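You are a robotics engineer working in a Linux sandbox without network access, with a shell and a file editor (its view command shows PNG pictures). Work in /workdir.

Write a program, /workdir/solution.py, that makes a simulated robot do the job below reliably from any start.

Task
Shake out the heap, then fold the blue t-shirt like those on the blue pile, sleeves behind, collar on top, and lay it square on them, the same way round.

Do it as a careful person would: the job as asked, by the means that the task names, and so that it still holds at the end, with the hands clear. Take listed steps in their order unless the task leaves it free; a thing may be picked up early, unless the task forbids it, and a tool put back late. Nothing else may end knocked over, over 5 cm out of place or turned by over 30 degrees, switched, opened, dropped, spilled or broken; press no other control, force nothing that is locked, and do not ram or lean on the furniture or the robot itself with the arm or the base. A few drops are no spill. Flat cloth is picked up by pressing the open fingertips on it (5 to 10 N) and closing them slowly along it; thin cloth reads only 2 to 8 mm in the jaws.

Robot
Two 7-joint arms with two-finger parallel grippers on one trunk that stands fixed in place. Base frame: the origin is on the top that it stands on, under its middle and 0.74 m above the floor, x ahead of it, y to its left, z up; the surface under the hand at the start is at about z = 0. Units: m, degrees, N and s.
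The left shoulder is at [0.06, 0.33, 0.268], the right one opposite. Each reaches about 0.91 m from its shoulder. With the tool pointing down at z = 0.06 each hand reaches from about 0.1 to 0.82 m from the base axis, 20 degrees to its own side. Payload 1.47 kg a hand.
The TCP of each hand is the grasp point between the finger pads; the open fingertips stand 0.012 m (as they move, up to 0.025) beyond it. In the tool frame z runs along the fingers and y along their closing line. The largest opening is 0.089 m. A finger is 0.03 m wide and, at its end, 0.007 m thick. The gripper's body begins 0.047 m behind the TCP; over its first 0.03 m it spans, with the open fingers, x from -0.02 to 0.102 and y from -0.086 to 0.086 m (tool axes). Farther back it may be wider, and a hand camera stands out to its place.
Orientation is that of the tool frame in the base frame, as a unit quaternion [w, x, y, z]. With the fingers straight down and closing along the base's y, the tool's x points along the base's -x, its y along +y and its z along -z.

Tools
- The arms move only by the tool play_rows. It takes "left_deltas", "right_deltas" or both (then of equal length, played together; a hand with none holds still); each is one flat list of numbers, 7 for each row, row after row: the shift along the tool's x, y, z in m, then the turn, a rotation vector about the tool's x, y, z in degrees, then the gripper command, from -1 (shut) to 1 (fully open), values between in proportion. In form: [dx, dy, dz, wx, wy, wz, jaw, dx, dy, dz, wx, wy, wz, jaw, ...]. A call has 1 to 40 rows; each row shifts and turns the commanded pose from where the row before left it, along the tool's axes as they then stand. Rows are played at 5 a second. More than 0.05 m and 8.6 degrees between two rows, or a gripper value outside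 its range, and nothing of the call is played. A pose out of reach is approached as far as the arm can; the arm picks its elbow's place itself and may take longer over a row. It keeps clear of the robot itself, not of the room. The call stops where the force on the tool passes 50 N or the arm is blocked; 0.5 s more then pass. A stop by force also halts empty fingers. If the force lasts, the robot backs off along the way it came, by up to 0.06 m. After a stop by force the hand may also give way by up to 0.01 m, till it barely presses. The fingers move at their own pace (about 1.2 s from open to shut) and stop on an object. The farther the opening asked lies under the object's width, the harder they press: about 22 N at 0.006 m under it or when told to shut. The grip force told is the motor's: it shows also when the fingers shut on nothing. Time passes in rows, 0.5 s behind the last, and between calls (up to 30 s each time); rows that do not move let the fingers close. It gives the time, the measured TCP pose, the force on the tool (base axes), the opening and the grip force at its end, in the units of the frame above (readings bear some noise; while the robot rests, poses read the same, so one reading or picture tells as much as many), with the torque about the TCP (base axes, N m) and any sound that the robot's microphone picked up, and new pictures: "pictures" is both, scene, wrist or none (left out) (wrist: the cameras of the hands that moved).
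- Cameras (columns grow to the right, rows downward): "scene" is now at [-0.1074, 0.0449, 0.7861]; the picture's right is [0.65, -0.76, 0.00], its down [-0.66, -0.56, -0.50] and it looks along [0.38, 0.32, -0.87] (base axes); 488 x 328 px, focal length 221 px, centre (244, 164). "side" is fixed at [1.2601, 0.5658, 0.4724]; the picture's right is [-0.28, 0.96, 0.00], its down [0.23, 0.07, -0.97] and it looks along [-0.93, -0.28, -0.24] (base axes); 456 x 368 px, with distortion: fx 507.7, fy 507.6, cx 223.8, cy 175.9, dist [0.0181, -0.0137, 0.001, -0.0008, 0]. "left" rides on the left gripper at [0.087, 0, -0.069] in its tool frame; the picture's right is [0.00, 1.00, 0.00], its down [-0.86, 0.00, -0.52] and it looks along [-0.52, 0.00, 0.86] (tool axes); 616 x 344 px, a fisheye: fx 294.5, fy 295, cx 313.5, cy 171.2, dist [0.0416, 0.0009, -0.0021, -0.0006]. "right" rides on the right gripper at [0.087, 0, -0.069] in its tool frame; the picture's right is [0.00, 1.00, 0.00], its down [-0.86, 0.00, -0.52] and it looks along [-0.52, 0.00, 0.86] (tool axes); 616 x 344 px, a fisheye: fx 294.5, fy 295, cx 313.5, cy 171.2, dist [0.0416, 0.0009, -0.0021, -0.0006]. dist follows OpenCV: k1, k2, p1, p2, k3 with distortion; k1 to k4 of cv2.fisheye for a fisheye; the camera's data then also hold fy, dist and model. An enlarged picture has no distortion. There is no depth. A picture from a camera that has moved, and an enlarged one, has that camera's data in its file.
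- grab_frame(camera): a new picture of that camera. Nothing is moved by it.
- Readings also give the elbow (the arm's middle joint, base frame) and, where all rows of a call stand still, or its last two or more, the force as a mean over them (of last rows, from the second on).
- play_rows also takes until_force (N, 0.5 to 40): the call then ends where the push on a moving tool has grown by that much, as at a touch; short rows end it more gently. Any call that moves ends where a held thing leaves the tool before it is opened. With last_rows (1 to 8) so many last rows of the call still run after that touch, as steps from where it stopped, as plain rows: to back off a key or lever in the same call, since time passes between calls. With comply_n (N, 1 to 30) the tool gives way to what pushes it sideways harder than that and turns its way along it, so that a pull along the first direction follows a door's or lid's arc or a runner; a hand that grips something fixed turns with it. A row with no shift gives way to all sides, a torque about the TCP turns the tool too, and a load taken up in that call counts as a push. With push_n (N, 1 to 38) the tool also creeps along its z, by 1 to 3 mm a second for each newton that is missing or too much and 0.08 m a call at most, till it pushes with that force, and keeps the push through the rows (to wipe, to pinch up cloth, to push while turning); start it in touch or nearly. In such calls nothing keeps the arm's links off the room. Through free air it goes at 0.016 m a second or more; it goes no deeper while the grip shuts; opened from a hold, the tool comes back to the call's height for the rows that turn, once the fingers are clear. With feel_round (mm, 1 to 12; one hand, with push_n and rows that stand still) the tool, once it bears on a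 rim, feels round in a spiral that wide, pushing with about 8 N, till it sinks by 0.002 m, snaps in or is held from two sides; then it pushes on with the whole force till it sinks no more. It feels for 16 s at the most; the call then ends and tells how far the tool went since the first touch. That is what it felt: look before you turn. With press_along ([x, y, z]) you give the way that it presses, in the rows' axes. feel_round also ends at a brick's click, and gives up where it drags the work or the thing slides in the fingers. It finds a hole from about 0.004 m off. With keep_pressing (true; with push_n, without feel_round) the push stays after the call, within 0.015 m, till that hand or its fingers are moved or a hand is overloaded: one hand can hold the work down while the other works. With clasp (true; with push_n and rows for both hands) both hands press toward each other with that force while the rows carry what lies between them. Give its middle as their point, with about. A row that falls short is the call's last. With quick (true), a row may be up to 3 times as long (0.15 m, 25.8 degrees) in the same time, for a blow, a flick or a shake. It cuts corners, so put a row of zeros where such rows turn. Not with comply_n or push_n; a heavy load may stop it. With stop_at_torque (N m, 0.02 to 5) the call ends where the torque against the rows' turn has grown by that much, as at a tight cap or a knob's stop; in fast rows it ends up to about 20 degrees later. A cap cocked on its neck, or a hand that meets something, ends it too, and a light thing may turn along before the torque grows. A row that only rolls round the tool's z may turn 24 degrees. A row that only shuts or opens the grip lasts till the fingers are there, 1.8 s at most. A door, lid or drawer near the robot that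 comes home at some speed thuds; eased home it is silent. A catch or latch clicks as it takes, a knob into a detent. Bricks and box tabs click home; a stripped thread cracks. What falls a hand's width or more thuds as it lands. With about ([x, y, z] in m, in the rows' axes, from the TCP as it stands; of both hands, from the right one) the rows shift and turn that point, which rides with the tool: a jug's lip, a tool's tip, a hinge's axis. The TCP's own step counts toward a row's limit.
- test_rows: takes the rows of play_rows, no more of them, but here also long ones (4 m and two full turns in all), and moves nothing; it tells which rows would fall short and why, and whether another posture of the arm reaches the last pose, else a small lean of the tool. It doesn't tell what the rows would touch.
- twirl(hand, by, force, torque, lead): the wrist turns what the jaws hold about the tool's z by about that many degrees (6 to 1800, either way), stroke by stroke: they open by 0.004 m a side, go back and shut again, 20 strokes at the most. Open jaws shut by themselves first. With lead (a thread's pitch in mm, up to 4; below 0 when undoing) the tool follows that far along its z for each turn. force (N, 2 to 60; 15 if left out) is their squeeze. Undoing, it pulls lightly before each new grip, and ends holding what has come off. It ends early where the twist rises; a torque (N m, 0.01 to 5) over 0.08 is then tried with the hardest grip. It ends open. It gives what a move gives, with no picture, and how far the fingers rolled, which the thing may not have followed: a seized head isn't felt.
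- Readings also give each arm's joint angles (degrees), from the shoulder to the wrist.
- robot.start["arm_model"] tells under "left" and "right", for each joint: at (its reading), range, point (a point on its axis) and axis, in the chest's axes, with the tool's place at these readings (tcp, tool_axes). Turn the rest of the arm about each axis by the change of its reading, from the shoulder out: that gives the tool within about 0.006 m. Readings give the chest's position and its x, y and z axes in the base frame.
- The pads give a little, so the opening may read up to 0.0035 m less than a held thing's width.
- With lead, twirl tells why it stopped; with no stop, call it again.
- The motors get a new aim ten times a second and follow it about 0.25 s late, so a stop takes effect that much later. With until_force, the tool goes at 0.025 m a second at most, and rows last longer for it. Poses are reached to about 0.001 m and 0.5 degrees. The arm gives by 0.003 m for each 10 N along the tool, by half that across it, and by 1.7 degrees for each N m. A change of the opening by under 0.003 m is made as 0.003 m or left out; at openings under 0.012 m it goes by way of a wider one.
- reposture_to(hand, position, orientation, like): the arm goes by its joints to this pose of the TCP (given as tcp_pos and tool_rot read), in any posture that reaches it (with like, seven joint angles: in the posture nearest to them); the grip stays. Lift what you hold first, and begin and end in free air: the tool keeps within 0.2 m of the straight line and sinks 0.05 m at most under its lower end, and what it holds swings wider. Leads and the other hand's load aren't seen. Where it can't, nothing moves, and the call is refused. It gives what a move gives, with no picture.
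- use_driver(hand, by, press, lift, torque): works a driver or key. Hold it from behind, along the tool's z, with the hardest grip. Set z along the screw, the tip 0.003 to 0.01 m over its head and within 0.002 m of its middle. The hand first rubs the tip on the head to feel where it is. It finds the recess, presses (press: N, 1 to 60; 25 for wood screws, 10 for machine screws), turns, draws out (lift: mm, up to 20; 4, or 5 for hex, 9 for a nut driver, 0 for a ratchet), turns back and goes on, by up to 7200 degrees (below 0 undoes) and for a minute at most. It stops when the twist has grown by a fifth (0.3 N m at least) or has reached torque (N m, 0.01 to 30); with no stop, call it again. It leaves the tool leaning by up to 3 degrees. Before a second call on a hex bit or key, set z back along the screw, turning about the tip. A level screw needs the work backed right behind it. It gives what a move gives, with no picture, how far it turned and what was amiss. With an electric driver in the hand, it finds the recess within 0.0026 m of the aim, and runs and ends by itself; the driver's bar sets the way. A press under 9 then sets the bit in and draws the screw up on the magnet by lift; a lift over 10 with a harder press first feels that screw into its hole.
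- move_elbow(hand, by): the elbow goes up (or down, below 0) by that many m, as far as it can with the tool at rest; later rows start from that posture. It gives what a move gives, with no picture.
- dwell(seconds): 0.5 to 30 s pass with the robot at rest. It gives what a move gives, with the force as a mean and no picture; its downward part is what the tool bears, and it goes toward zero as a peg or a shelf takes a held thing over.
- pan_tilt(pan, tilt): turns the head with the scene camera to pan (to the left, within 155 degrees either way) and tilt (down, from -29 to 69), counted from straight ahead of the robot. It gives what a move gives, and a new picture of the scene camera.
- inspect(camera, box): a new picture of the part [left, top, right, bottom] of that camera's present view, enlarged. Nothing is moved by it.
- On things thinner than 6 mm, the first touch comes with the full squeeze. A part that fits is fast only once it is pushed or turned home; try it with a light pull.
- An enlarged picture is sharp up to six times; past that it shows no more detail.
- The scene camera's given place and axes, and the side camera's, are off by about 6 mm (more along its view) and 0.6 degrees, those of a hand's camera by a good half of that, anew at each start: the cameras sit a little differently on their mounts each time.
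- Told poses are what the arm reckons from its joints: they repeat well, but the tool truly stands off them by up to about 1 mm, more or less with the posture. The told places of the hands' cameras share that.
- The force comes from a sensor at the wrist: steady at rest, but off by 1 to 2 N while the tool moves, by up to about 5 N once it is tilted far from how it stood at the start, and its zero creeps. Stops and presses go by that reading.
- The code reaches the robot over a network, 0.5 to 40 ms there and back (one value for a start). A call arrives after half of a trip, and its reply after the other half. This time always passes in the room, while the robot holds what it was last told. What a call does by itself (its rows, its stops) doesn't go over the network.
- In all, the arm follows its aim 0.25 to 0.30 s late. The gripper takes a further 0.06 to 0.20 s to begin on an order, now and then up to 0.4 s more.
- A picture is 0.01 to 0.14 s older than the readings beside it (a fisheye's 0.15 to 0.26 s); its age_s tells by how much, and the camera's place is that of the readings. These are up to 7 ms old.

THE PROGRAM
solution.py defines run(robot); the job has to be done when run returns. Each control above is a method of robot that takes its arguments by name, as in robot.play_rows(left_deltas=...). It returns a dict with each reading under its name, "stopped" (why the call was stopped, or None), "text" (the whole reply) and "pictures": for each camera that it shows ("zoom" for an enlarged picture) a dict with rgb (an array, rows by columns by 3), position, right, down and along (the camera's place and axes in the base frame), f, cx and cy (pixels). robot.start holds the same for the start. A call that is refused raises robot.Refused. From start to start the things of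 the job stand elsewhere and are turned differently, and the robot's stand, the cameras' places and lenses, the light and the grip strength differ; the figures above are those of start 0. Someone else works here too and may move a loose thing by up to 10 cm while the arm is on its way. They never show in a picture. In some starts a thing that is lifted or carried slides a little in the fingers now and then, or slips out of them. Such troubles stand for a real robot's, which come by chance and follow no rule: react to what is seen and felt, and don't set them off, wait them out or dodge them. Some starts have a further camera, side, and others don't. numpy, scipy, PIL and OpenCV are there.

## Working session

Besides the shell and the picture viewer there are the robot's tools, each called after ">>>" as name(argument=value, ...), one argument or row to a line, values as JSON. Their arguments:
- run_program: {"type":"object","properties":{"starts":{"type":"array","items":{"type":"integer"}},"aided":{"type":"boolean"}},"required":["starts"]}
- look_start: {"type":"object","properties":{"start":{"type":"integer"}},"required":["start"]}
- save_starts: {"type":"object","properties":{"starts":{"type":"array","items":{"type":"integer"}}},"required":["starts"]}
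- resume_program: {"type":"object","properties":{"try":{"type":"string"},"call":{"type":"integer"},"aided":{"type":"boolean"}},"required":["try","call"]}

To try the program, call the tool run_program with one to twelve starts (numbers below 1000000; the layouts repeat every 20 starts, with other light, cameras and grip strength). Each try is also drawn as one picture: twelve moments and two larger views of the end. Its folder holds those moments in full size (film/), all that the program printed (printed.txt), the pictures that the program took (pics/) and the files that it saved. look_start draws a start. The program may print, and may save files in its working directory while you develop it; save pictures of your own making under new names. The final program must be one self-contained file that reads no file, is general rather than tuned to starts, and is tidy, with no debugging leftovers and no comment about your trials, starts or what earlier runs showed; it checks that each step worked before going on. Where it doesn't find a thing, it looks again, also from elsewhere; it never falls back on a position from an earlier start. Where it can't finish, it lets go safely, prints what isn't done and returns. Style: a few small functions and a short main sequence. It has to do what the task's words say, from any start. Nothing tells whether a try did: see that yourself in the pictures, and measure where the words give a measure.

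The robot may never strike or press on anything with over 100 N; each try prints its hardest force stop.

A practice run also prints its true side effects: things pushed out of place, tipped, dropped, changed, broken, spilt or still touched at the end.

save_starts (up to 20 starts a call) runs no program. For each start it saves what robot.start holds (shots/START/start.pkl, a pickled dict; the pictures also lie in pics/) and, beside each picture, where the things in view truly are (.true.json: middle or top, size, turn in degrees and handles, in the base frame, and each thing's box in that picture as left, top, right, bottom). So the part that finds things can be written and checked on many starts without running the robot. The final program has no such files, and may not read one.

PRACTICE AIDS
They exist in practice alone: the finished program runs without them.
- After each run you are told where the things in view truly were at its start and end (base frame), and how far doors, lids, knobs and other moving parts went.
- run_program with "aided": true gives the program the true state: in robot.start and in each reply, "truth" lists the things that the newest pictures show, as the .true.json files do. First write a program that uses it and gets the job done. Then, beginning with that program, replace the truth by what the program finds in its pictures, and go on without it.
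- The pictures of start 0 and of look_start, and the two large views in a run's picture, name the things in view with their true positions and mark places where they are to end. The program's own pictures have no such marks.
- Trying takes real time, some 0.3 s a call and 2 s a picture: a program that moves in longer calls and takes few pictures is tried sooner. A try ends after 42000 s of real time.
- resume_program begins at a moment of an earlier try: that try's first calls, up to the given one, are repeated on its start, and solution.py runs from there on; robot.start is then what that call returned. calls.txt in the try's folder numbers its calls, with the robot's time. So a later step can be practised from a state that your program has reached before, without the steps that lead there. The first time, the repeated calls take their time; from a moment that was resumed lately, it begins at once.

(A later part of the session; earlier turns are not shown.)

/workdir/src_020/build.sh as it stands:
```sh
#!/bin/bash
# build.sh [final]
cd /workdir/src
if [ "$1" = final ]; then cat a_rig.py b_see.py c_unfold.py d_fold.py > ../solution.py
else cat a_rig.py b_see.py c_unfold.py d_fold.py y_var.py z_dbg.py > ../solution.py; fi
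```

View /workdir/v/m.png

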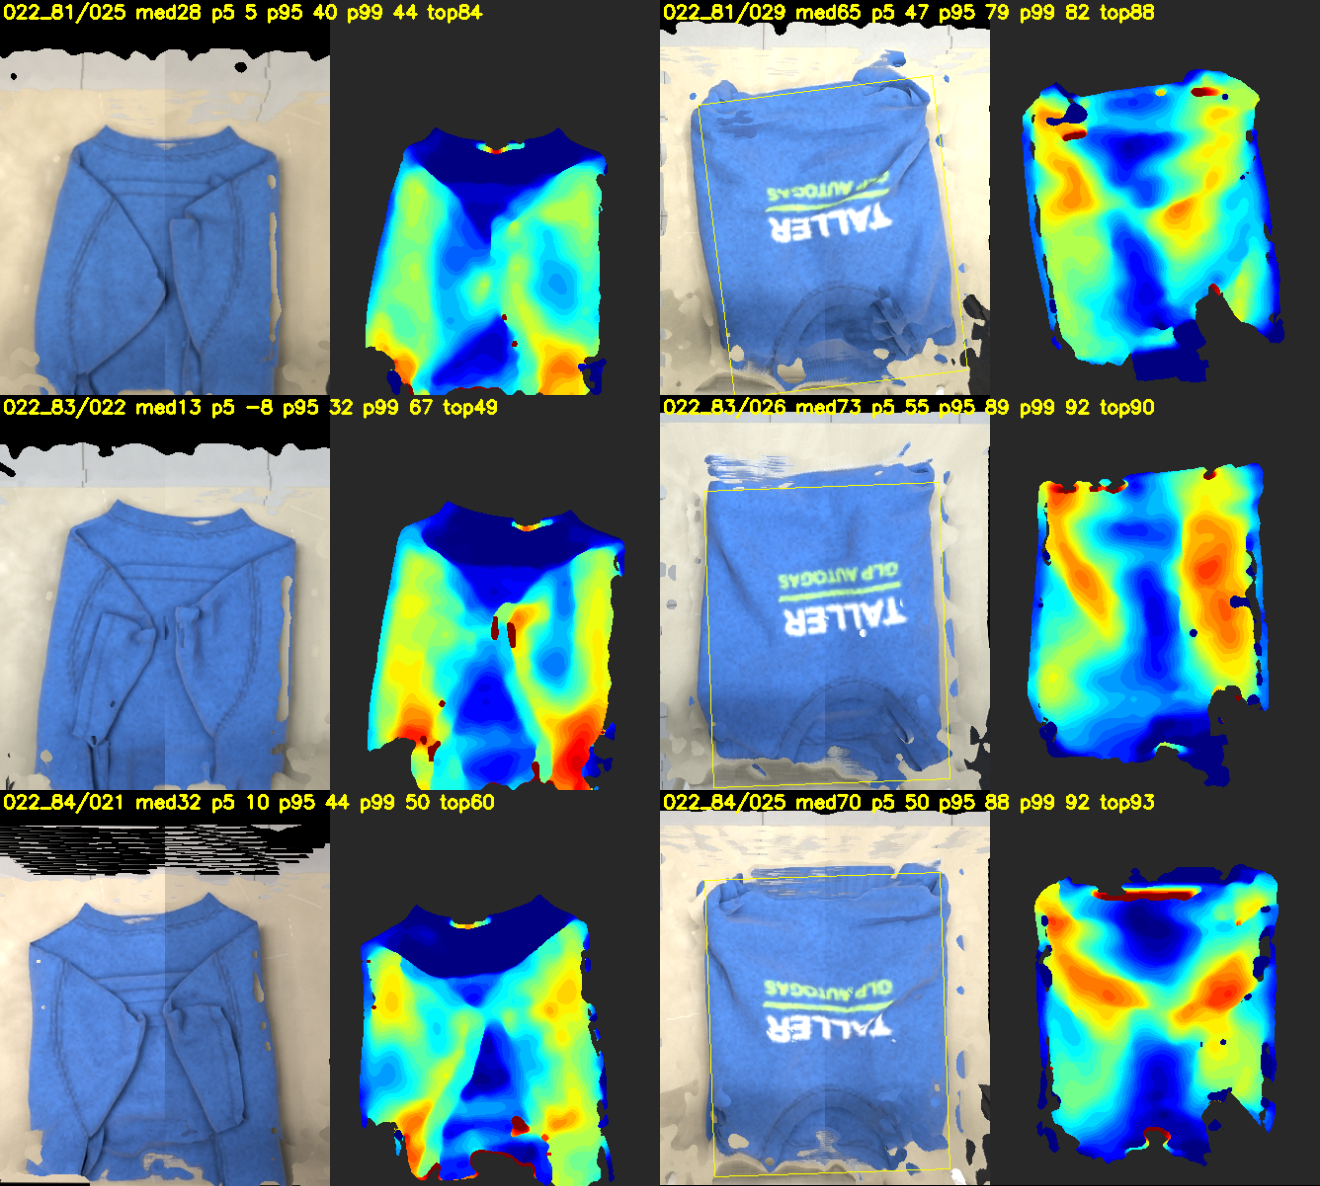

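```bash
cd /workdir; cat src/a_rig.py
```

```text
"""Shake out the blue t-shirt, fold it like those on the blue pile and lay it on them.

The shirt is unfolded by taking its lowest tips again and again until it hangs by its hem.
It is laid face down with the hem folded up, its sides are folded in, and the packet is
lifted by its fold and turned face up on to the pile.
"""
from collections import namedtuple

import cv2
import numpy as np
from scipy import ndimage
from scipy.optimize import least_squares
from scipy.spatial.transform import Rotation

HANDS = ("left", "right")
SIDE = {"left": 1, "right": -1}
OTHER = {"left": "right", "right": "left"}
SHOULDER = {hand: np.array([0.06, 0.33 * SIDE[hand], 0.268]) for hand in HANDS}
FINGER = 0.0245  # from the TCP to the fingertips
OPENING = 0.089
PILE_HEIGHT = 0.035


class Miss(Exception):
    """A step did not work."""


# ---------------------------------------------------------------- moving

# Where the fingertips go, how the tool stands, how wide the jaws are; None keeps a part as it is.
Pose = namedtuple("Pose", "tip rot width", defaults=(None, None, None))


def heading(degrees):
    return np.array([np.cos(np.radians(degrees)), np.sin(np.radians(degrees))])


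def bearing(vector):
    return np.degrees(np.arctan2(vector[1], vector[0]))


def tool(yaw, lean=(0, 0)):
    """Fingers down with the camera toward yaw, then leant to point by so many degrees along x and y."""
    upright = Rotation.from_euler("ZX", [yaw, 180], degrees=True)
    return Rotation.from_rotvec([lean[1], -lean[0], 0], degrees=True) * upright


def overreach(hand, tip, rot):
    """The vector by which this pose puts the wrist outside the arm's reach."""
    along = rot.apply([0, 0, 1])
    wrist = tip - 0.271 * along - SHOULDER[hand]
    span = np.hypot(wrist @ along, np.linalg.norm(np.cross(wrist, along)) - 0.076)
    return (span - np.clip(span, 0.165, 0.632)) * wrist / np.linalg.norm(wrist)


def reaching(hand, tip, rot, width=None):
    """The pose asked, leant to or from the shoulder as far as the arm needs to reach it."""
    tip, leans = np.array(tip, float), []
    hinge = np.append(heading(bearing(tip - SHOULDER[hand]) - 90), 0)
    for lean in sorted(range(-44, 81, 2), key=abs):
        leant = Rotation.from_rotvec(lean * hinge, degrees=True) * rot
        leans.append((np.linalg.norm(overreach(hand, tip, leant)), leant))
        if leans[-1][0] == 0:
            break
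    return Pose(tip, min(leans, key=lambda each: each[0])[1], width)


def pose(hand, tip, yaw, lean=(0, 0), width=None):
    return reaching(hand, tip, tool(yaw, lean), width)


def aloft(hand, x, y, z):
    """A pose for carrying cloth: turned inward, and the more level the higher it is."""
    yaw = -45 * SIDE[hand]
    way = np.interp(x, [0.26, 0.38], [-75, -45]) * SIDE[hand]
    return pose(hand, [x, y, z], yaw, np.interp(z, [0.3, 0.8], [0, 75]) * heading(way))


def abreast(x, span, z):
    return {hand: aloft(hand, x, SIDE[hand] * span / 2, z) for hand in HANDS}


class Rig:
    """The robot with its newest readings."""

    def __init__(self, robot):
        self.robot = robot
        self.now = dict(robot.start)
        self.asked = {hand: self.width(hand) if self.width(hand) > 0.025 else 0.0 for hand in HANDS}
        self.camera_error = np.zeros(6)
        self.table_box = self.table_edge = self.pile = None
        self.laid_on_pile = False

    def call(self, name, **arguments):
        try:
            reply = getattr(self.robot, name)(**arguments)
        except self.robot.Refused as refusal:
            raise Miss(f"{name} was refused: {refusal}") from refusal
        self.now.update(reply)
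        return reply

    def rot(self, hand):
        return Rotation.from_quat(np.roll(self.now[hand + "_tool_rot"], -1))

    def tip(self, hand):
        return self.now[hand + "_tcp_pos"] + self.rot(hand).apply([0, 0, FINGER])

    def width(self, hand):
        return self.now[hand + "_grip_width"]

    def holds(self, hand):
        return self.asked[hand] == 0 and self.now[hand + "_grasp_force"] > 3 and self.width(hand) > 0.001

    def span(self):
        return np.linalg.norm(self.tip("left") - self.tip("right"))

    def track(self, legs, step, turn):
        """The poses row by row. A leg maps hands to poses and may ask for more "rows"."""
        hands = [hand for hand in HANDS if any(hand in leg for leg in legs)]
        tracks = {hand: [Pose(self.tip(hand), self.rot(hand), self.asked[hand])] for hand in hands}
        for leg in legs:
            changes, rows = {}, leg.get("rows", 1)
            for hand in hands:
                start = tracks[hand][-1]
                goal = Pose(*(old if new is None else new for old, new in zip(start, leg.get(hand, start))))
                shift, spin = goal.tip - start.tip, (start.rot.inv() * goal.rot).as_rotvec(degrees=True)
                changes[hand] = (start, shift, spin, goal.width)
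                rows = max(rows, int(np.ceil(max(np.linalg.norm(shift) / step, np.linalg.norm(spin) / turn))))
            for hand, (start, shift, spin, width) in changes.items():
                for part in np.arange(1, rows + 1) / rows:
                    tip, rot = start.tip + part * shift, start.rot * Rotation.from_rotvec(part * spin, degrees=True)
                    tracks[hand].append(Pose(tip - overreach(hand, tip, rot), rot, width))
        return {hand: poses[1:] for hand, poses in tracks.items()}

    def deltas(self, hand, poses):
        tcp, rot, flat = np.array(self.now[hand + "_tcp_pos"]), self.rot(hand), []
        for goal in poses:
            goal_tcp = goal.tip - goal.rot.apply([0, 0, FINGER])
            flat += [*rot.inv().apply(goal_tcp - tcp), *(rot.inv() * goal.rot).as_rotvec(degrees=True),
                     min(2 * goal.width / OPENING - 1, 1)]
            tcp, rot = goal_tcp, goal.rot
        return [round(float(value), 6) for value in flat]

    def move(self, *legs, step=0.08, turn=18, **options):
        """Play the legs; any stop but a touch that was asked for is a miss."""
        if step > 0.045:
            options["quick"] = True
        tracks = self.track(legs, step, turn if step > 0.045 else 8)
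        for first in range(0, len(next(iter(tracks.values()))), 40):
            part = {hand: poses[first:first + 40] for hand, poses in tracks.items()}
            reply = self.call("play_rows", **{hand + "_deltas": self.deltas(hand, poses) for hand, poses in part.items()}, **options)
            self.asked.update({hand: poses[-1].width for hand, poses in part.items()})
            if reply["stopped"]:
                if "until_force" in options and "as much as was asked" in reply["stopped"]:
                    return
                raise Miss(reply["stopped"])
            if max(np.linalg.norm(poses[-1].tip - self.tip(hand)) for hand, poses in part.items()) > 0.04:
                raise Miss("an arm falls short of its way")

    def picture(self, camera="scene", box=None):
        reply = self.call("inspect", camera=camera, box=box) if box else self.call("grab_frame", camera=camera)
        picture = next(iter(reply["pictures"].values()))
        return corrected(picture, self.camera_error) if camera == "scene" else picture


def shifted(rig, hands, shift):
    return {hand: reaching(hand, rig.tip(hand) + shift, rig.rot(hand)) for hand in hands}


def jaws(hands, width):
    return {hand: Pose(width=width) for hand in hands}


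def pause(rows):
    return {"rows": rows}


def bowed(rig, goals):
    """Two legs to the goals that bow round each hand's own shoulder."""
    halfway = {}
    for hand, goal in goals.items():
        ends = np.array([rig.tip(hand), goal.tip]) - SHOULDER[hand]
        middle = ends.mean(0)
        middle[:2] *= np.linalg.norm(ends[:, :2], axis=1).mean() / np.linalg.norm(middle[:2])
        spin = (rig.rot(hand).inv() * goal.rot).as_rotvec()
        halfway[hand] = reaching(hand, SHOULDER[hand] + middle, rig.rot(hand) * Rotation.from_rotvec(spin / 2), goal.width)
    return halfway, goals


def parked(hand):
    return pose(hand, [0.41, 0.46 * SIDE[hand], 0.31], -20 * SIDE[hand])


def park(rig, hands=HANDS):
    rig.move(*bowed(rig, {hand: parked(hand) for hand in hands}), step=0.1)
    rest_posture(rig, hands)


def rest_posture(rig, hands=HANDS):
    """See to it that these hands are parked with their elbows up."""
    for hand in hands:
        goal = parked(hand)
        if np.linalg.norm(rig.tip(hand) - goal.tip) > 0.02 or abs(rig.now[hand + "_joint angles"][2]) > 25:
            rig.call("reposture_to", hand=hand, position=(goal.tip + [0, 0, FINGER]).tolist(),
                     orientation=np.roll(goal.rot.as_quat(), 1).tolist(), like=[-20, -19, 0, 120, 0, 80, -40])


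def confirm(fact, otherwise):
    if not fact:
        raise Miss(otherwise)


def carry(rig, hands, *legs, **options):
    """Move, and make sure that these hands still hold the cloth."""
    rig.move(*legs, **options)
    confirm(all(rig.holds(hand) for hand in hands), "the shirt slipped out of the fingers")


def shake(rig, hands, strokes):
    down, up = shifted(rig, hands, [0, 0, -0.12]), shifted(rig, hands, [0, 0, 0])
    carry(rig, hands, *[down, pause(1), up, pause(1)] * strokes, pause(2), step=0.14)


def pinch(rig, grips):
    """Press the open fingertips on the cloth at these poses and close them along it; feel for cloth that lies high."""
    def above(height):
        return {hand: grip._replace(tip=grip.tip + [0, 0, height + abs(grip.rot.as_matrix()[2, :2]) @ [0.013, 0.4 * grip.width]])
                for hand, grip in grips.items()}
    rig.move(*bowed(rig, above(0.10)), above(0.04) | pause(2), above(0.012), above(0) | pause(2), step=0.09)
    try:
        if any(grip.tip[2] > 0 for grip in grips.values()):
            rig.move(pause(3), jaws(grips, 0) | pause(2), step=0.04, push_n=8)
        else:
            rig.move(jaws(grips, 0), step=0.04)
    except Miss as stop:
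        confirm("left the tool" in str(stop), str(stop))
        rig.move(jaws(grips, 0), step=0.04)
    return all(rig.holds(hand) for hand in grips)


def let_go(rig, hands, width=0.06):
    """Open, draw the fingers out of the cloth and rise."""
    rig.move(jaws(hands, width), step=0.04)
    drawn = {hand: reaching(hand, rig.tip(hand) - rig.rot(hand).apply([0, 0, 0.04]), rig.rot(hand)) for hand in hands}
    risen = {hand: reaching(hand, goal.tip + [0, 0, 0.08], goal.rot) for hand, goal in drawn.items()}
    rig.move(drawn | pause(2), risen)


def clear(rig):
    """Open and park the hands, wherever they are."""
    astray = [hand for hand in HANDS if np.linalg.norm(rig.tip(hand) - parked(hand).tip) > 0.02]
    if astray:
        let_go(rig, astray)
        rest_posture(rig, astray)


def take(rig, find):
    """Pinch the cloth where find() says; after a miss, let go and look again."""
    for attempt in range(3):
        grips = find(attempt)
        if pinch(rig, grips):
            return grips
        let_go(rig, grips)
        park(rig, grips)
    raise Miss("the fingers close on nothing")
```

```bash
cd /workdir; cat src/b_see.py
```

```text
# ---------------------------------------------------------------- seeing

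TABLE = np.stack(np.mgrid[0:0.68:0.002, -0.5:0.8:0.002], -1)  # x and y of a level grid
WALL = np.stack(np.mgrid[-0.5:0.5:0.004, 0:0.8:0.004], -1)  # y and z of an upright grid

# A stack's outline with its middle, turn and size; the middle of its print and the way that it reads.
Stack = namedtuple("Stack", "points centre yaw length width logo way")
# The y and z, counted from the grip, of the points of the hanging shirt and of its print as far as that shows.
Hanging = namedtuple("Hanging", "points logo")


def corrected(picture, error):
    turn = Rotation.from_rotvec(error[3:])
    return dict(picture, position=picture["position"] + error[:3],
                **{axis: turn.apply(np.array(picture[axis])) for axis in ("right", "down", "along")})


def project(picture, points):
    rays = np.asarray(points, float) - picture["position"]
    x, y, z = (rays @ picture[axis] for axis in ("right", "down", "along"))
    if picture.get("model") == "fisheye":
        radius = np.hypot(x, y) + 1e-9
        angle = np.arctan2(radius, z)
        scale = angle * np.polyval([*picture["dist"][::-1], 1], angle ** 2) / radius
    else:
        scale = 1 / np.maximum(z, 1e-6)
    return np.stack([picture["cx"] + picture["f"] * x * scale,
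                     picture["cy"] + picture.get("fy", picture["f"]) * y * scale], -1)


def sample(picture, points):
    """The picture's colours at a grid of points."""
    pixels = project(picture, points).astype(np.float32) - 0.5
    return cv2.remap(np.ascontiguousarray(picture["rgb"]), pixels[..., 0], pixels[..., 1], cv2.INTER_LINEAR)


def box_round(picture, points):
    pixels = project(picture, points)
    return [int(value) for value in (*np.maximum(pixels.min(0), 0), *np.minimum(pixels.max(0), picture["rgb"].shape[1::-1]))]


def largest(mask, within=True):
    """The piece of the mask that has most of itself within the given part."""
    labels, count = ndimage.label(mask)
    return labels == 1 + np.argmax(np.bincount(labels[mask & within], minlength=count + 2)[1:])


def is_blue(colours):
    red, _, blue = np.moveaxis(cv2.GaussianBlur(colours, (0, 0), 0.8).astype(float), -1, 0)
    return (blue - red) / (blue + red + 12) > 0.24


def is_lime(colours):
    red, green, blue = np.moveaxis(colours.astype(float), -1, 0)
    return (green > 0.95 * blue) & (green > 1.15 * red)


def cloth(blue, within=True):
    """One piece of blue cloth, with its print filled in."""
    return ndimage.binary_fill_holes(largest(ndimage.binary_opening(blue), within))


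def axes(yaw):
    return np.array([heading(yaw), heading(yaw + 90)]).T


def edge(points, through, toward):
    """Where the cloth ends on the line through a point, in the direction given."""
    ahead, across = ((points - through) @ axes(toward)).T
    on_line = abs(across) < 0.008
    confirm(on_line.any(), "the shirt does not lie as it should")
    return through + ahead[on_line].max() * heading(toward)


def farthest(points, direction):
    return points[np.argmax(points @ direction)]


def lying(rig, height=0.004, camera="scene"):
    """The points of the table, beside the pile, that the shirt covers."""
    picture = rig.picture(camera, rig.table_box if camera == "scene" else None)
    blue = is_blue(sample(picture, np.insert(TABLE, 2, height, axis=-1)))
    return TABLE[cloth(blue & (TABLE[..., 1] < rig.pile.points[:, 1].min() - 0.012))]


def look_down(rig, hand, x, y):
    rig.move(*bowed(rig, {hand: pose(hand, [x, y, 0.40], 0, (22, 0), OPENING)}), pause(1))


def search(rig):
    """The points that the shirt covers, as the head sees them or else the right hand from above."""
    points = lying(rig)
    if len(points) < 200:
        look_down(rig, "right", 0.4, -0.1)
        points = lying(rig, camera="right")
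        park(rig, ["right"])
    confirm(len(points) >= 200, "the blue t-shirt is not seen on the table")
    return points


def hanging(rig, hands):
    """See the shirt that hangs from these hands."""
    picture, grip = rig.picture(), np.mean([rig.tip(hand) for hand in hands], axis=0)
    wall = np.insert(WALL, 0, grip[0], axis=-1)
    rays = wall - picture["position"]
    behind = wall - rays * (wall[..., 2:] - 0.03) / np.minimum(rays[..., 2:], -1e-6)
    on_pile = (behind[..., :2] > rig.pile.points.min(0) - 0.03).all(-1) & (behind[..., 0] < rig.table_edge)
    blue = is_blue(sample(picture, wall))
    shirt = cloth(blue & ~on_pile, np.linalg.norm(WALL - grip[1:] + [0, 0.2], axis=-1) < 0.15)
    confirm(shirt.sum() > 100, "no shirt is seen under the hands")
    return Hanging(WALL[shirt] - grip[1:], WALL[ndimage.binary_erosion(shirt, iterations=3) & ~blue] - grip[1:])


def stack_in(picture, height):
    """The large blue rectangle on the left of the table, if the picture shows one with a print."""
    colours = sample(picture, np.insert(TABLE, 2, height, axis=-1))
    blue = is_blue(colours)
    filled = ndimage.binary_fill_holes(blue)
    core = largest(ndimage.distance_transform_edt(filled) > 40, TABLE[..., 1] > 0.35)
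    whole = largest(filled & (ndimage.distance_transform_edt(~core) < 70), core)
    lime, white = whole & is_lime(colours), whole & ~blue & (colours[..., 0] > 0.9 * colours[..., 1])
    if min(core.sum(), lime.sum(), white.sum()) < 50:
        return None
    points = TABLE[whole]
    rows = points.mean(0) + np.linspace([-0.1, 0], [0.1, 0], 11)
    middles = np.array([(edge(points, row, 90) + edge(points, row, -90)) / 2 for row in rows])
    yaw = bearing([1, np.polyfit(*middles.T, 1)[0]])
    low, high = np.percentile(points @ axes(yaw), [0, 100], axis=0)
    return Stack(points, axes(yaw) @ (low + high) / 2, yaw, *(high - low),
                 TABLE[lime | white].mean(0), bearing(TABLE[white].mean(0) - TABLE[lime].mean(0)))


def view_stack(rig, height):
    """Look down on the blue pile with the left hand, from other places if it isn't seen."""
    for x, y in (0.37, 0.52), (0.44, 0.42), (0.34, 0.62):
        look_down(rig, "left", x, y)
        stack = stack_in(rig.picture("left"), height)
        if stack:
            return stack
    raise Miss("the blue pile with a print on top is not seen")


def seen_tip(rig, picture, hand):
    """Where the picture shows the end of the shut fingers, which lie across the view."""
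    tip, along = rig.tip(hand), rig.rot(hand).apply([0, 0, 1])
    across = np.cross(along, tip - picture["position"])
    ahead, aside = np.mgrid[-0.04:0.045:0.0005, -0.05:0.05:0.0005]
    grid = tip + ahead[..., None] * along + aside[..., None] * across / np.linalg.norm(across)
    colours = sample(picture, grid)
    grey = colours.mean(-1)
    finger = largest(ndimage.binary_opening((grey < 0.65 * np.percentile(grey, 75)) & ~is_blue(colours), iterations=3))
    confirm(finger.any(), "the fingers are not seen")
    return grid[finger & (ahead > np.percentile(ahead[finger], 99.7) - 0.008)].mean(0) + 0.004 * along


def calibrate(rig, view):
    """Find how the head camera truly sits by showing it both hands' fingertips."""
    goals = {}
    for hand in HANDS:
        tip = np.array([0.44, 0.14 * SIDE[hand], 0.22])
        yaw = bearing(tip - view["position"]) - 90 * SIDE[hand]
        goals[hand] = Pose(tip, tool(yaw, 90 * heading(yaw)), 0.0)
    rig.move(goals, pause(1))
    rig.camera_error = np.zeros(6)
    picture = rig.picture(box=box_round(view, [[x, y, 0.22] for x in (0.38, 0.5) for y in (-0.2, 0.2)]))
    tips = [rig.tip(hand) for hand in HANDS]
    seen = project(picture, [seen_tip(rig, picture, hand) for hand in HANDS])

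    def misfit(error):
        angles = (project(corrected(picture, error), tips) - seen) / picture["f"]
        return np.append(angles / 0.001, error / np.repeat([0.006, 0.01], 3))
    rig.camera_error = least_squares(misfit, np.zeros(6), x_scale=0.01).x


def far_edge(picture):
    """The x at which the table's warm colour gives way to the floor's."""
    xs, ys = np.mgrid[0.45:0.67:0.001, -0.3:0.3:0.01]
    colours = sample(picture, np.stack([xs, ys, 0 * xs], -1)).astype(float)
    warmth = ndimage.gaussian_filter1d(np.median(colours[..., 0] - colours[..., 2], axis=1), 3, order=1)
    return xs[np.argmin(warmth), 0]


def get_ready(rig):
    rest_posture(rig)
    view = rig.call("pan_tilt", pan=0, tilt=44)["pictures"]["scene"]
    rig.table_box = box_round(view, [[x, y, 0] for x in (0.12, 0.68) for y in (-0.44, 0.44)])
    calibrate(rig, view)
    rig.move({hand: parked(hand)._replace(width=OPENING) for hand in HANDS}, step=0.1)
    rig.table_edge = far_edge(rig.picture(box=rig.table_box))
    rig.pile = view_stack(rig, PILE_HEIGHT)
    park(rig, ["left"])
```

```bash
cd /workdir; cat src/c_unfold.py
```

```text
# ---------------------------------------------------------------- shaking out

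def tip_grip(hand, points, toward):
    """A grip just inside the tip of the cloth that points that way."""
    confirm(len(points) > 200, "no tip of the shirt lies on the table")
    tip = farthest(points, heading(toward))
    inward = bearing(points[np.linalg.norm(points - tip, axis=1) < 0.05].mean(0) - tip)
    easy = bearing(tip - SHOULDER[hand][:2]) - 10 * SIDE[hand]
    return pose(hand, [*(tip + 0.018 * heading(inward)), 0], easy + (inward - easy + 90) % 180 - 90, width=0.055)


def take_tips(rig, **towards):
    """Each hand that is named takes the tip that points its way."""
    def find(attempt):
        points = lying(rig)
        grips = {hand: tip_grip(hand, points, toward) for hand, toward in towards.items()}
        left, right = (grips[hand].tip if hand in grips else rig.tip(hand) for hand in HANDS)
        confirm(np.linalg.norm(left - right) > 0.2, "the hands would come too near each other")
        return grips
    take(rig, find)


def take_any(rig):
    """Get the shirt into one hand, from the table or from where it was laid on the pile, and tell which hand."""
    def find(attempt):
        if rig.laid_on_pile:
            spot = rig.pile.centre + (0.12 - 0.06 * attempt) * heading(rig.pile.yaw)
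            return {"left": pose("left", [*spot, PILE_HEIGHT + 0.02], 0, width=0.06)}
        points, toward = search(rig), (205, 250, 160)[attempt]
        points = points[points[:, 0] > 0.225]
        hand = "left" if len(points) and farthest(points, heading(toward))[1] > 0.24 else "right"
        return {hand: tip_grip(hand, points, toward)}

    holding = [hand for hand in HANDS if rig.holds(hand)]
    if not holding:
        clear(rig)
        holding = list(take(rig, find))
    rig.laid_on_pile = False
    return holding[0]


def lift_off(rig):
    """A leg that raises each hand that is down at the table."""
    return shifted(rig, [hand for hand in HANDS if rig.tip(hand)[2] < 0.15], [0, 0, 0.1])


def dangle(rig, hand):
    """Shake the shirt in this hand alone and tell how long it then hangs."""
    other = OTHER[hand]
    if rig.asked[other] == 0:
        rig.move(jaws([other], 0.06), step=0.04)
    carry(rig, [hand], lift_off(rig), {hand: aloft(hand, 0.375, 0, max(0.42, rig.tip(hand)[2])), other: parked(other)},
          {hand: aloft(hand, 0.39, -0.1 * SIDE[hand], 0.835)})
    rest_posture(rig, [other])
    shake(rig, [hand], 2)
    return -hanging(rig, [hand]).points[:, 1].min()


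def pass_to_lowest(rig, hand, length):
    """Drag the lowest tip sideways along the table and take it with the other hand."""
    path = (0.35, -0.22, length + 0.02), (0.38, 0.02, length - 0.06), (0.40, 0.31, length - 0.19), (0.40, 0.28, length - 0.32)
    carry(rig, [hand], *[{hand: aloft(hand, x, y * SIDE[hand], max(z, 0.07))} for x, y, z in path], step=0.065)
    take_tips(rig, **{OTHER[hand]: -90 * SIDE[hand]})


def spread(rig):
    """Draw the shirt taut between the hands, shake it and see how it hangs."""
    span = rig.span()
    carry(rig, HANDS, lift_off(rig), abreast(0.42, span - 0.02, 0.76))
    carry(rig, HANDS, abreast(0.42, min(span + 0.37, 0.86), 0.76), step=0.005, until_force=3)
    carry(rig, HANDS, abreast(0.42, 0.93 * rig.span(), 0.76))
    shake(rig, HANDS, 1)
    return hanging(rig, HANDS)


def level(hand, x, y, z, yaw=-45):
    """A pose for trailing cloth, leant so that the wrist keeps neither too near the shoulder nor too far from it."""
    lean = np.interp(x, [0.24, 0.46, 0.67], [-25, 0, 25]) + np.interp(z, [0.4, 0.75], [0, 60])
    return pose(hand, [x, y, z], yaw * SIDE[hand], (lean, 0))


def trail(rig, span, depth, slack, rest, excess, tilt=0.0):
    """Draw the shirt up over the table's far edge, so that it trails flat, till excess() finds none of it too far out."""
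    def at(x, z, span=span):
        return {hand: level(hand, x, SIDE[hand] * span / 2, z + SIDE[hand] * tilt) for hand in HANDS}
    beyond, height = rig.table_edge + 0.07, depth - slack
    pull = [at(0.24 + (beyond - 0.24) * part, height + 0.08 * part) for part in 1 - np.sin(np.linspace(0, np.pi / 2, 13))]
    carry(rig, HANDS, at(beyond, depth + 0.04) | pause(6), *pull, step=0.06)
    for _ in range(5):
        carry(rig, HANDS, at(0.24, height), pause(1), at(0.24, rest, min(span, 0.46)), step=0.06)
        points = lying(rig)
        if excess(points) < 0:
            return points
        height += 0.02 + 0.35 * excess(points)
    raise Miss("the shirt still hangs over the table's edge")


def hand_at_top(seen):
    """The hand nearer to the collar: the print lies its way, and so does the bulk of the cloth over the lowest tip."""
    lowest = farthest(seen.points, [0, -1])
    bulk = seen.points[abs(seen.points[:, 1] - lowest[1] - 0.18) < 0.04, 0]
    way = np.median(seen.logo[:, 0]) if len(seen.logo) > 90 else np.sum(2 * bulk - lowest[0])
    return "left" if way > 0 else "right"


def swap_to_lowest(rig, seen):
    """Trail the lowest tip outward along the table and change one grip to it.

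    Each such change turns the shirt's other face to the robot. If the print shows, the hand at the hem changes, so
    that the shirt hangs by its top with its back to the robot. If not, the hand at the top changes first.
    """
    span, (y, z) = rig.span(), farthest(seen.points, [0, -1])
    hand = OTHER[hand_at_top(seen)] if len(seen.logo) > 90 else hand_at_top(seen)
    path = [abreast(x, span, max(height - z, 0.08)) for x, height in ((0.26, 0.02), (0.43, -0.06), (0.57, -0.2), (0.57, -0.3))]
    path[-1][hand] = aloft(hand, 0.53, 0.26 * SIDE[hand], 0.05)
    carry(rig, HANDS, *path, step=0.06)
    let_go(rig, [hand])
    park(rig, [hand])
    take_tips(rig, **{hand: 180 - 15 * np.sign(y)})


def lower_corners(seen):
    return [farthest(seen.points, [0.6 * SIDE[hand], -1]) for hand in HANDS]


def swap_to_corners(rig, seen):
    """Change both grips to the lower corners."""
    left, right = lower_corners(seen)
    trail(rig, rig.span(), depth=-(left[1] + right[1]) / 2, slack=0.18, rest=0.05, tilt=0.55 * (right[1] - left[1]),
          excess=lambda points: points[:, 0].max() + 0.015 - rig.table_edge)
    let_go(rig, HANDS)
    park(rig)
    take_tips(rig, left=35, right=-35)


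def hangs_by_top(seen):
    """Whether the shirt ends below in a straight hem with square corners, and shows no print."""
    left, right = lower_corners(seen)
    width = np.linalg.norm(left - right)
    along, up = ((seen.points - right) @ axes(bearing(left - right))).T
    inside = (abs(up - 0.1) < 0.1) & (abs(along - width / 2) < width / 2)
    cells = 0.2 * width / 0.004 ** 2
    return 0.345 < width < 0.47 and (up < 0.2).sum() + cells - 2 * inside.sum() < 0.27 * cells and len(seen.logo) < 90


def hangs_by_hem(seen):
    """Whether the shirt hangs at its full width with the print low down, level and in the middle."""
    if len(seen.logo) < 200:
        return False
    (y, z), spreads = np.median(seen.logo, axis=0), np.cov(seen.logo.T)
    slant = bearing([spreads[0, 0] - spreads[1, 1], 2 * spreads[0, 1]]) / 2
    return abs(y) < 0.06 and z < -0.42 and abs(slant) < 12 and np.ptp(seen.points[abs(seen.points[:, 1] + 0.25) < 0.01, 0]) > 0.36


def shake_out(rig):
    """Shake the shirt and pass it from tip to tip until it hangs open by its hem, facing the robot."""
    hand = take_any(rig)
    for _ in range(3):
        length = dangle(rig, hand)
        pass_to_lowest(rig, hand, length)
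        hand = OTHER[hand]
        if length > 0.62:
            break
    for _ in range(7):
        seen = spread(rig)
        if hangs_by_hem(seen):
            return seen
        swap = swap_to_corners if hangs_by_top(seen) else swap_to_lowest
        swap(rig, seen)
    raise Miss("the shirt does not hang open by its hem")
```

```bash
cd /workdir; cat src/d_fold.py; cat src/y_var.py; cat src/z_dbg.py; cat src/build.sh
```

```text
# ---------------------------------------------------------------- folding

def collar(points):
    """The point between the collar's two tips, at the far end of the shirt."""
    ys = points[points[:, 0] > points[:, 0].max() - 0.06, 1].mean() + np.arange(-0.11, 0.111, 0.002)
    outline = np.array([points[abs(points[:, 1] - y) < 0.003, 0].max(initial=0) for y in ys])
    tips = np.minimum(outline[:-70], outline[70:])
    best = np.argmax(ndimage.gaussian_filter1d(tips, 1.5))
    return np.array([(outline[best] + outline[best + 70]) / 2, ys[best + 35]])


def shoulders(points):
    """A point of the left shoulder's outline and its like on the right."""
    middle = collar(points)
    return np.array([edge(points, middle + [0, 0.15 * SIDE[hand]], 0) for hand in HANDS])


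def ends_of(points):
    """The middle of the fold and the middle of the collar."""
    inside = edge(points, points.mean(0), 180) + [0.04, 0]
    fold = edge(points, (edge(points, inside, 90) + edge(points, inside, -90)) / 2, 180)
    return fold, collar(points)


def halve(rig, seen):
    """Lay the shirt face down from its hem, collar far, and carry the hem back over it to make the pile's length."""
    def hem(ahead, z, rows):
        spots = {hand: fold + axes(yaw) @ [ahead, 0.515 * span * SIDE[hand]] for hand in HANDS}
        return {hand: level(hand, *spot, z, yaw=45) for hand, spot in spots.items()} | pause(rows)
    span = rig.span()
    points = trail(rig, 0.95 * span, depth=-seen.points[:, 1].min(), slack=0.235, rest=0.29,
                   excess=lambda points: shoulders(points)[:, 0].mean() + 0.028 - rig.table_edge)
    yaw = bearing(np.subtract(*shoulders(points))) - 90
    confirm(abs(yaw) < 12, "the shirt lies askew")
    fold = collar(points) - (rig.pile.length + 0.005) * heading(yaw)
    carry(rig, HANDS, hem(0, 0.25, 1), hem(0.12, 0.15, 4), hem(0.235, 0.025, 5))
    more = 2 * (fold - edge(lying(rig), fold, yaw + 180)) @ heading(yaw)
    carry(rig, HANDS, hem(0.235 + np.clip(more, 0, 0.09), 0.012, 3))
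    let_go(rig, HANDS, 0.045)
    park(rig)


def fold_side(rig, hand, fold, top):
    """Fold this hand's side of the shirt, with its sleeve, on to the back."""
    side, yaw = SIDE[hand], bearing(top - fold)
    ahead, out = heading(yaw), heading(yaw + 90 * side)
    apart = {hand: 12, OTHER[hand]: -10}

    def find(attempt):
        points = lying(rig)
        rows = {hand: edge(points, fold + 0.19 * out, yaw + 180) + 0.03 * ahead, OTHER[hand]: top - 0.155 * ahead}
        return {each: pose(each, [*(edge(points, row, bearing(out)) - 0.012 * out), 0], yaw, (apart[each], 0), 0.04)
                for each, row in rows.items()}

    def over(each, angle):
        spot, part = grips[each].tip[:2], (1 - np.cos(angle)) / 2
        arm = (spot - top) @ out - rig.pile.width / 2 - 0.007
        return pose(each, [*(spot - 2 * arm * part * out), 0.024 * part + 0.6 * arm * np.sin(angle)], yaw, (apart[each], 25 * side * part))
    grips = take(rig, find)
    carry(rig, HANDS, *[{each: over(each, angle) for each in HANDS} for angle in np.linspace(0, np.pi, 10)[1:]], step=0.04)
    let_go(rig, HANDS, 0.04)
    park(rig)


def fold_sides(rig):
    fold, top = ends_of(lying(rig))
    confirm(abs(top[0] - fold[0] - rig.pile.length - 0.01) < 0.035, "the doubled shirt is not as long as the pile")
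    for hand in "right", "left":
        fold_side(rig, hand, fold, top)


# ---------------------------------------------------------------- stacking

YAWS = {"left": 82, "right": 98}


def take_packet(rig):
    """Take the folded shirt by its fold, through the flaps; tell its length and each hand's offset from its middle."""
    def find(attempt):
        points = lying(rig, 0.01)
        fold, top = ends_of(points)
        sides = {hand: edge(points, fold + [0.04, 0], 90 * SIDE[hand]) for hand in HANDS}
        confirm(abs(sides["left"][1] - sides["right"][1] - rig.pile.width) < 0.035, "the folded shirt is not as wide as the pile")
        packet.update(length=top[0] - fold[0], middle=fold[1])
        return {hand: pose(hand, [*(edge(points, side - [0, 0.035 * SIDE[hand]], 180) + [0.016, 0]), 0.008],
                           YAWS[hand], (14, 0), 0.05) for hand, side in sides.items()}
    packet = {}
    take(rig, find)
    return packet["length"], {hand: rig.tip(hand)[1] - packet["middle"] for hand in HANDS}


def lay_on_pile(rig):
    """Turn the folded shirt face up on to the pile: the collar lands first, the fold is carried on over it."""
    pile = rig.pile = view_stack(rig, PILE_HEIGHT)
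    park(rig, ["left"])
    length, offsets = take_packet(rig)

    def at(short, z, rows, centre=pile.centre):
        """The fold so far short of its place; the hands lean as they must to reach and to keep clear of each other."""
        leans = {"left": (np.interp(short, [0, 0.14], [-35, 0]), np.interp(short, [0.14, 0.33], [0, 8])),
                 "right": (np.interp(short, [0.06, 0.33], [0, -18]), np.interp(z, [0.13, 0.4], [40, 22]))}
        spots = {hand: centre + axes(pile.yaw) @ [length / 2 - 0.03 - short, offsets[hand] - 0.006 + 0.003 * SIDE[hand]] for hand in HANDS}
        return {hand: pose(hand, [*spots[hand], z], pile.yaw + 90, leans[hand]) for hand in HANDS} | pause(rows)
    carry(rig, HANDS, shifted(rig, HANDS, [0.02, 0, 0.08]), at(0.12, length + 0.05, 7, centre=[pile.centre[0], 0]), pause(2))
    carry(rig, HANDS, at(0.14, length + 0.09, 10), at(0.33, length + 0.075, 6), pause(1))
    carry(rig, HANDS, at(0.34, length + 0.025, 2), at(0.19, 0.27, 5), at(0.06, 0.13, 5), at(0, PILE_HEIGHT + 0.04, 4))
    rig.laid_on_pile = True
    let_go(rig, HANDS, 0.035)
    rig.move({"right": pose("right", [0.5, 0.05, 0.3], 60, (0, 20)), "left": pose("left", [0.45, 0.55, 0.25], 45)})
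    park(rig)


def lies_well(rig):
    """Whether the shirt lies on the pile, within its edges and reading the same way."""
    clear(rig)
    try:
        pile, now = rig.pile, view_stack(rig, PILE_HEIGHT + 0.022)
    except Miss:
        return False
    finally:
        park(rig, ["left"])
    beyond = abs((now.points - pile.centre) @ axes(pile.yaw)).max(0) - [pile.length / 2, pile.width / 2]
    return beyond.max() < 0.03 and np.linalg.norm(now.logo - pile.logo) < 0.05 and heading(now.way) @ heading(pile.way) > 0.9


def fold_and_stack(rig):
    if rig.pile is None:
        get_ready(rig)
    if rig.laid_on_pile and lies_well(rig):
        return
    halve(rig, shake_out(rig))
    fold_sides(rig)
    lay_on_pile(rig)
    confirm(lies_well(rig), "the shirt does not lie like those on the pile")


def give_up(rig):
    """Set down on the table whatever is held, and take the hands away."""
    holding = [hand for hand in HANDS if rig.holds(hand)]
    if holding:
        rig.move(*[{hand: aloft(hand, 0.38, 0.1 * SIDE[hand], z) for hand in holding} for z in (0.6, 0.1)])
    clear(rig)


def run(robot):
    rig = Rig(robot)
    for _ in range(6):
        try:
            return fold_and_stack(rig)
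        except Miss as miss:
            print(f"Not done yet: {miss}.")
    try:
        give_up(rig)
    except Miss as miss:
        print(f"The hands are not clear: {miss}.")
    print("The blue t-shirt does not lie neatly folded on the blue pile.")

TRACE = "dangle spread take_packet trail swap_to_lowest swap_to_corners hangs_by_hem ends_of lies_well get_ready pinch halve fold_sides far_edge"
CAP = 165
class Done(Exception): pass
_dangle, _check, _confirm, _get_ready, _swap, _lay = dangle, lies_well, confirm, get_ready, swap_to_lowest, lay_on_pile
def get_ready(rig):
    v = int(rig.robot.start["left_tcp_pos"][0] * 1e4 + 0.5) % 2
    YAWS["right"] = (98, 114)[v]; log("VARIANT", v); _get_ready(rig); log("PILE", *rig.pile[1:], rig.camera_error)
def dangle(rig, hand):
    if rig.now["time"] > CAP - 55: raise Done
    return _dangle(rig, hand)
def swap_to_lowest(rig, seen):
    if rig.now["time"] > CAP - 20: raise Done
    return _swap(rig, seen)
def confirm(fact, otherwise):
    if not fact:
        who = sys._getframe(2).f_code.co_name if sys._getframe(1).f_code.co_name in ("carry", "find", "edge") else sys._getframe(1).f_code.co_name
        log("MISS", sys._getframe(1).f_code.co_name, who, otherwise, _S["rig"].now["time"], _S["rig"].width("left"), _S["rig"].width("right"))
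        if " as the pile" in otherwise: return
    _confirm(fact, otherwise)
def lay_on_pile(rig):
    scan(rig, "right", 0.42, -0.01, 0.02); park(rig, ["right"]); _lay(rig)
def lies_well(rig):
    scan(rig, "left", *rig.pile.centre); park(rig, ["left"]); log("CHECK", bool(_check(rig))); raise Done

import sys, time, pickle
_LOG = open("log.txt", "w"); _T0 = time.time(); _S = dict(k=0, truth={}, rig=None)
def _f(v):
    if isinstance(v, (float, np.floating)): return f"{v:.3f}"
    if isinstance(v, np.ndarray): return str(np.round(v.astype(float), 3).tolist()).replace(" ", "") if v.size <= 6 else None
    if isinstance(v, (bool, int, str, np.integer, np.bool_)): return str(v)[:140]
    if isinstance(v, dict): parts = [_f(x) for x in v.values()]
    elif isinstance(v, (tuple, list)): parts = [_f(x) for x in v]
    else: return None
    return None if None in parts or not 0 < len(parts) < 9 else "(" + ",".join(parts) + ")"
def log(*a): print(*[_f(v) or "_" for v in a], file=_LOG, flush=True)
_call, _picture, _move = Rig.call, Rig.picture, Rig.move
def call(self, name, **k):
    _S["rig"] = self; reply = _call(self, name, **k)
    if name == "reposture_to": log("  reposture", k["hand"], self.now["time"])
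    for t in reply.get("truth") or []:
        if t["name"] != "folded blue t-shirt" or t["centre"][2] > 0.02: _S["truth"][t["name"]] = t
    return reply
def picture(self, camera="scene", box=None):
    pic = _picture(self, camera, box); _S["k"] += 1; f = sys._getframe(1); names = []
    while f and len(names) < 2:
        if not f.f_code.co_name.startswith(("<", "_")): names.append(f.f_code.co_name)
        f = f.f_back
    tag = names[1] if names[0] in ("lying", "hanging") else names[0]
    pickle.dump(dict(pic=pic, truth=_S["truth"], last={k: v for k, v in self.now.items() if k not in ("pictures", "text")}), open(f"s{_S['k']:03d}_{tag}.pkl", "wb"))
    t = _S["truth"].get("blue t-shirt")
    print(f"  snap {_S['k']} {tag} t={self.now['time']}", *(["neck", t["neck"], "top", t["top_z"]] if t else []), file=_LOG, flush=True)
    return pic
def move(self, *legs, **k):
    t0 = self.now["time"]; tr = self.track(legs, k.get("step", 0.08), k.get("turn", 18) if k.get("step", 0.08) > 0.045 else 8); who = sys._getframe(1).f_code.co_name
    try: _move(self, *legs, **k)
    except Miss as e:
        print("  TEXT", self.now.get("text", "")[:300].replace("\n", " "), file=_LOG)
        log("  STOP", who, str(e), *[x for h in tr for x in (h, self.tip(h), str(np.round(self.now[h + "_joint angles"]).astype(int).tolist()))]); raise
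    n = len(next(iter(tr.values()))); dt = self.now["time"] - t0
    if "until_force" not in k and "push_n" not in k:
        for h, t in tr.items():
            e = np.linalg.norm(t[-1].tip - self.tip(h))
            if e > 0.008: log("  short", who, h, e, t[-1].tip, str(np.round(self.now[h + "_joint angles"]).astype(int).tolist()))
    if who == "pinch": log("  force", *[x for h in tr for x in (self.tip(h)[2], float(self.now[h + "_force"][2]))])
    if dt > n * 0.2 + 2.0: log("  slow", who, n, "rows", dt)
    for h in tr:
        if abs(self.now[h + "_joint angles"][2]) > 100: log("  flipped", who, h, str(np.round(self.now[h + "_joint angles"]).astype(int).tolist()))
Rig.call, Rig.picture, Rig.move = call, picture, move
TRACE = globals().get("TRACE", "")
def _profile(frame, event, arg):
    if event == "return" and frame.f_globals is globals() and frame.f_code.co_name in TRACE.split():
        rig = _S["rig"]; items = [f"{k}={_f(v)}" for k, v in frame.f_locals.items() if _f(v)]
        print(f"{frame.f_code.co_name} t={rig.now['time']} w={rig.width('left')},{rig.width('right')} ->{_f(arg)}", *items, file=_LOG, flush=True)
_run = run
def run(robot):
    sys.setprofile(_profile)
    try: _run(robot)
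    except (Miss, Done) as e: log("ABORT", str(e), _S["rig"].now["time"])
    finally: sys.setprofile(None); log("wall", time.time() - _T0)
#!/bin/bash
# build.sh [final | experiment file]
cd /workdir/src
if [ "$1" = final ]; then cat a_rig.py b_see.py c_unfold.py d_fold.py > ../solution.py
else cat a_rig.py b_see.py c_unfold.py d_fold.py x_scan.py ${1:-y_var.py} z_dbg.py > ../solution.py; fi
```

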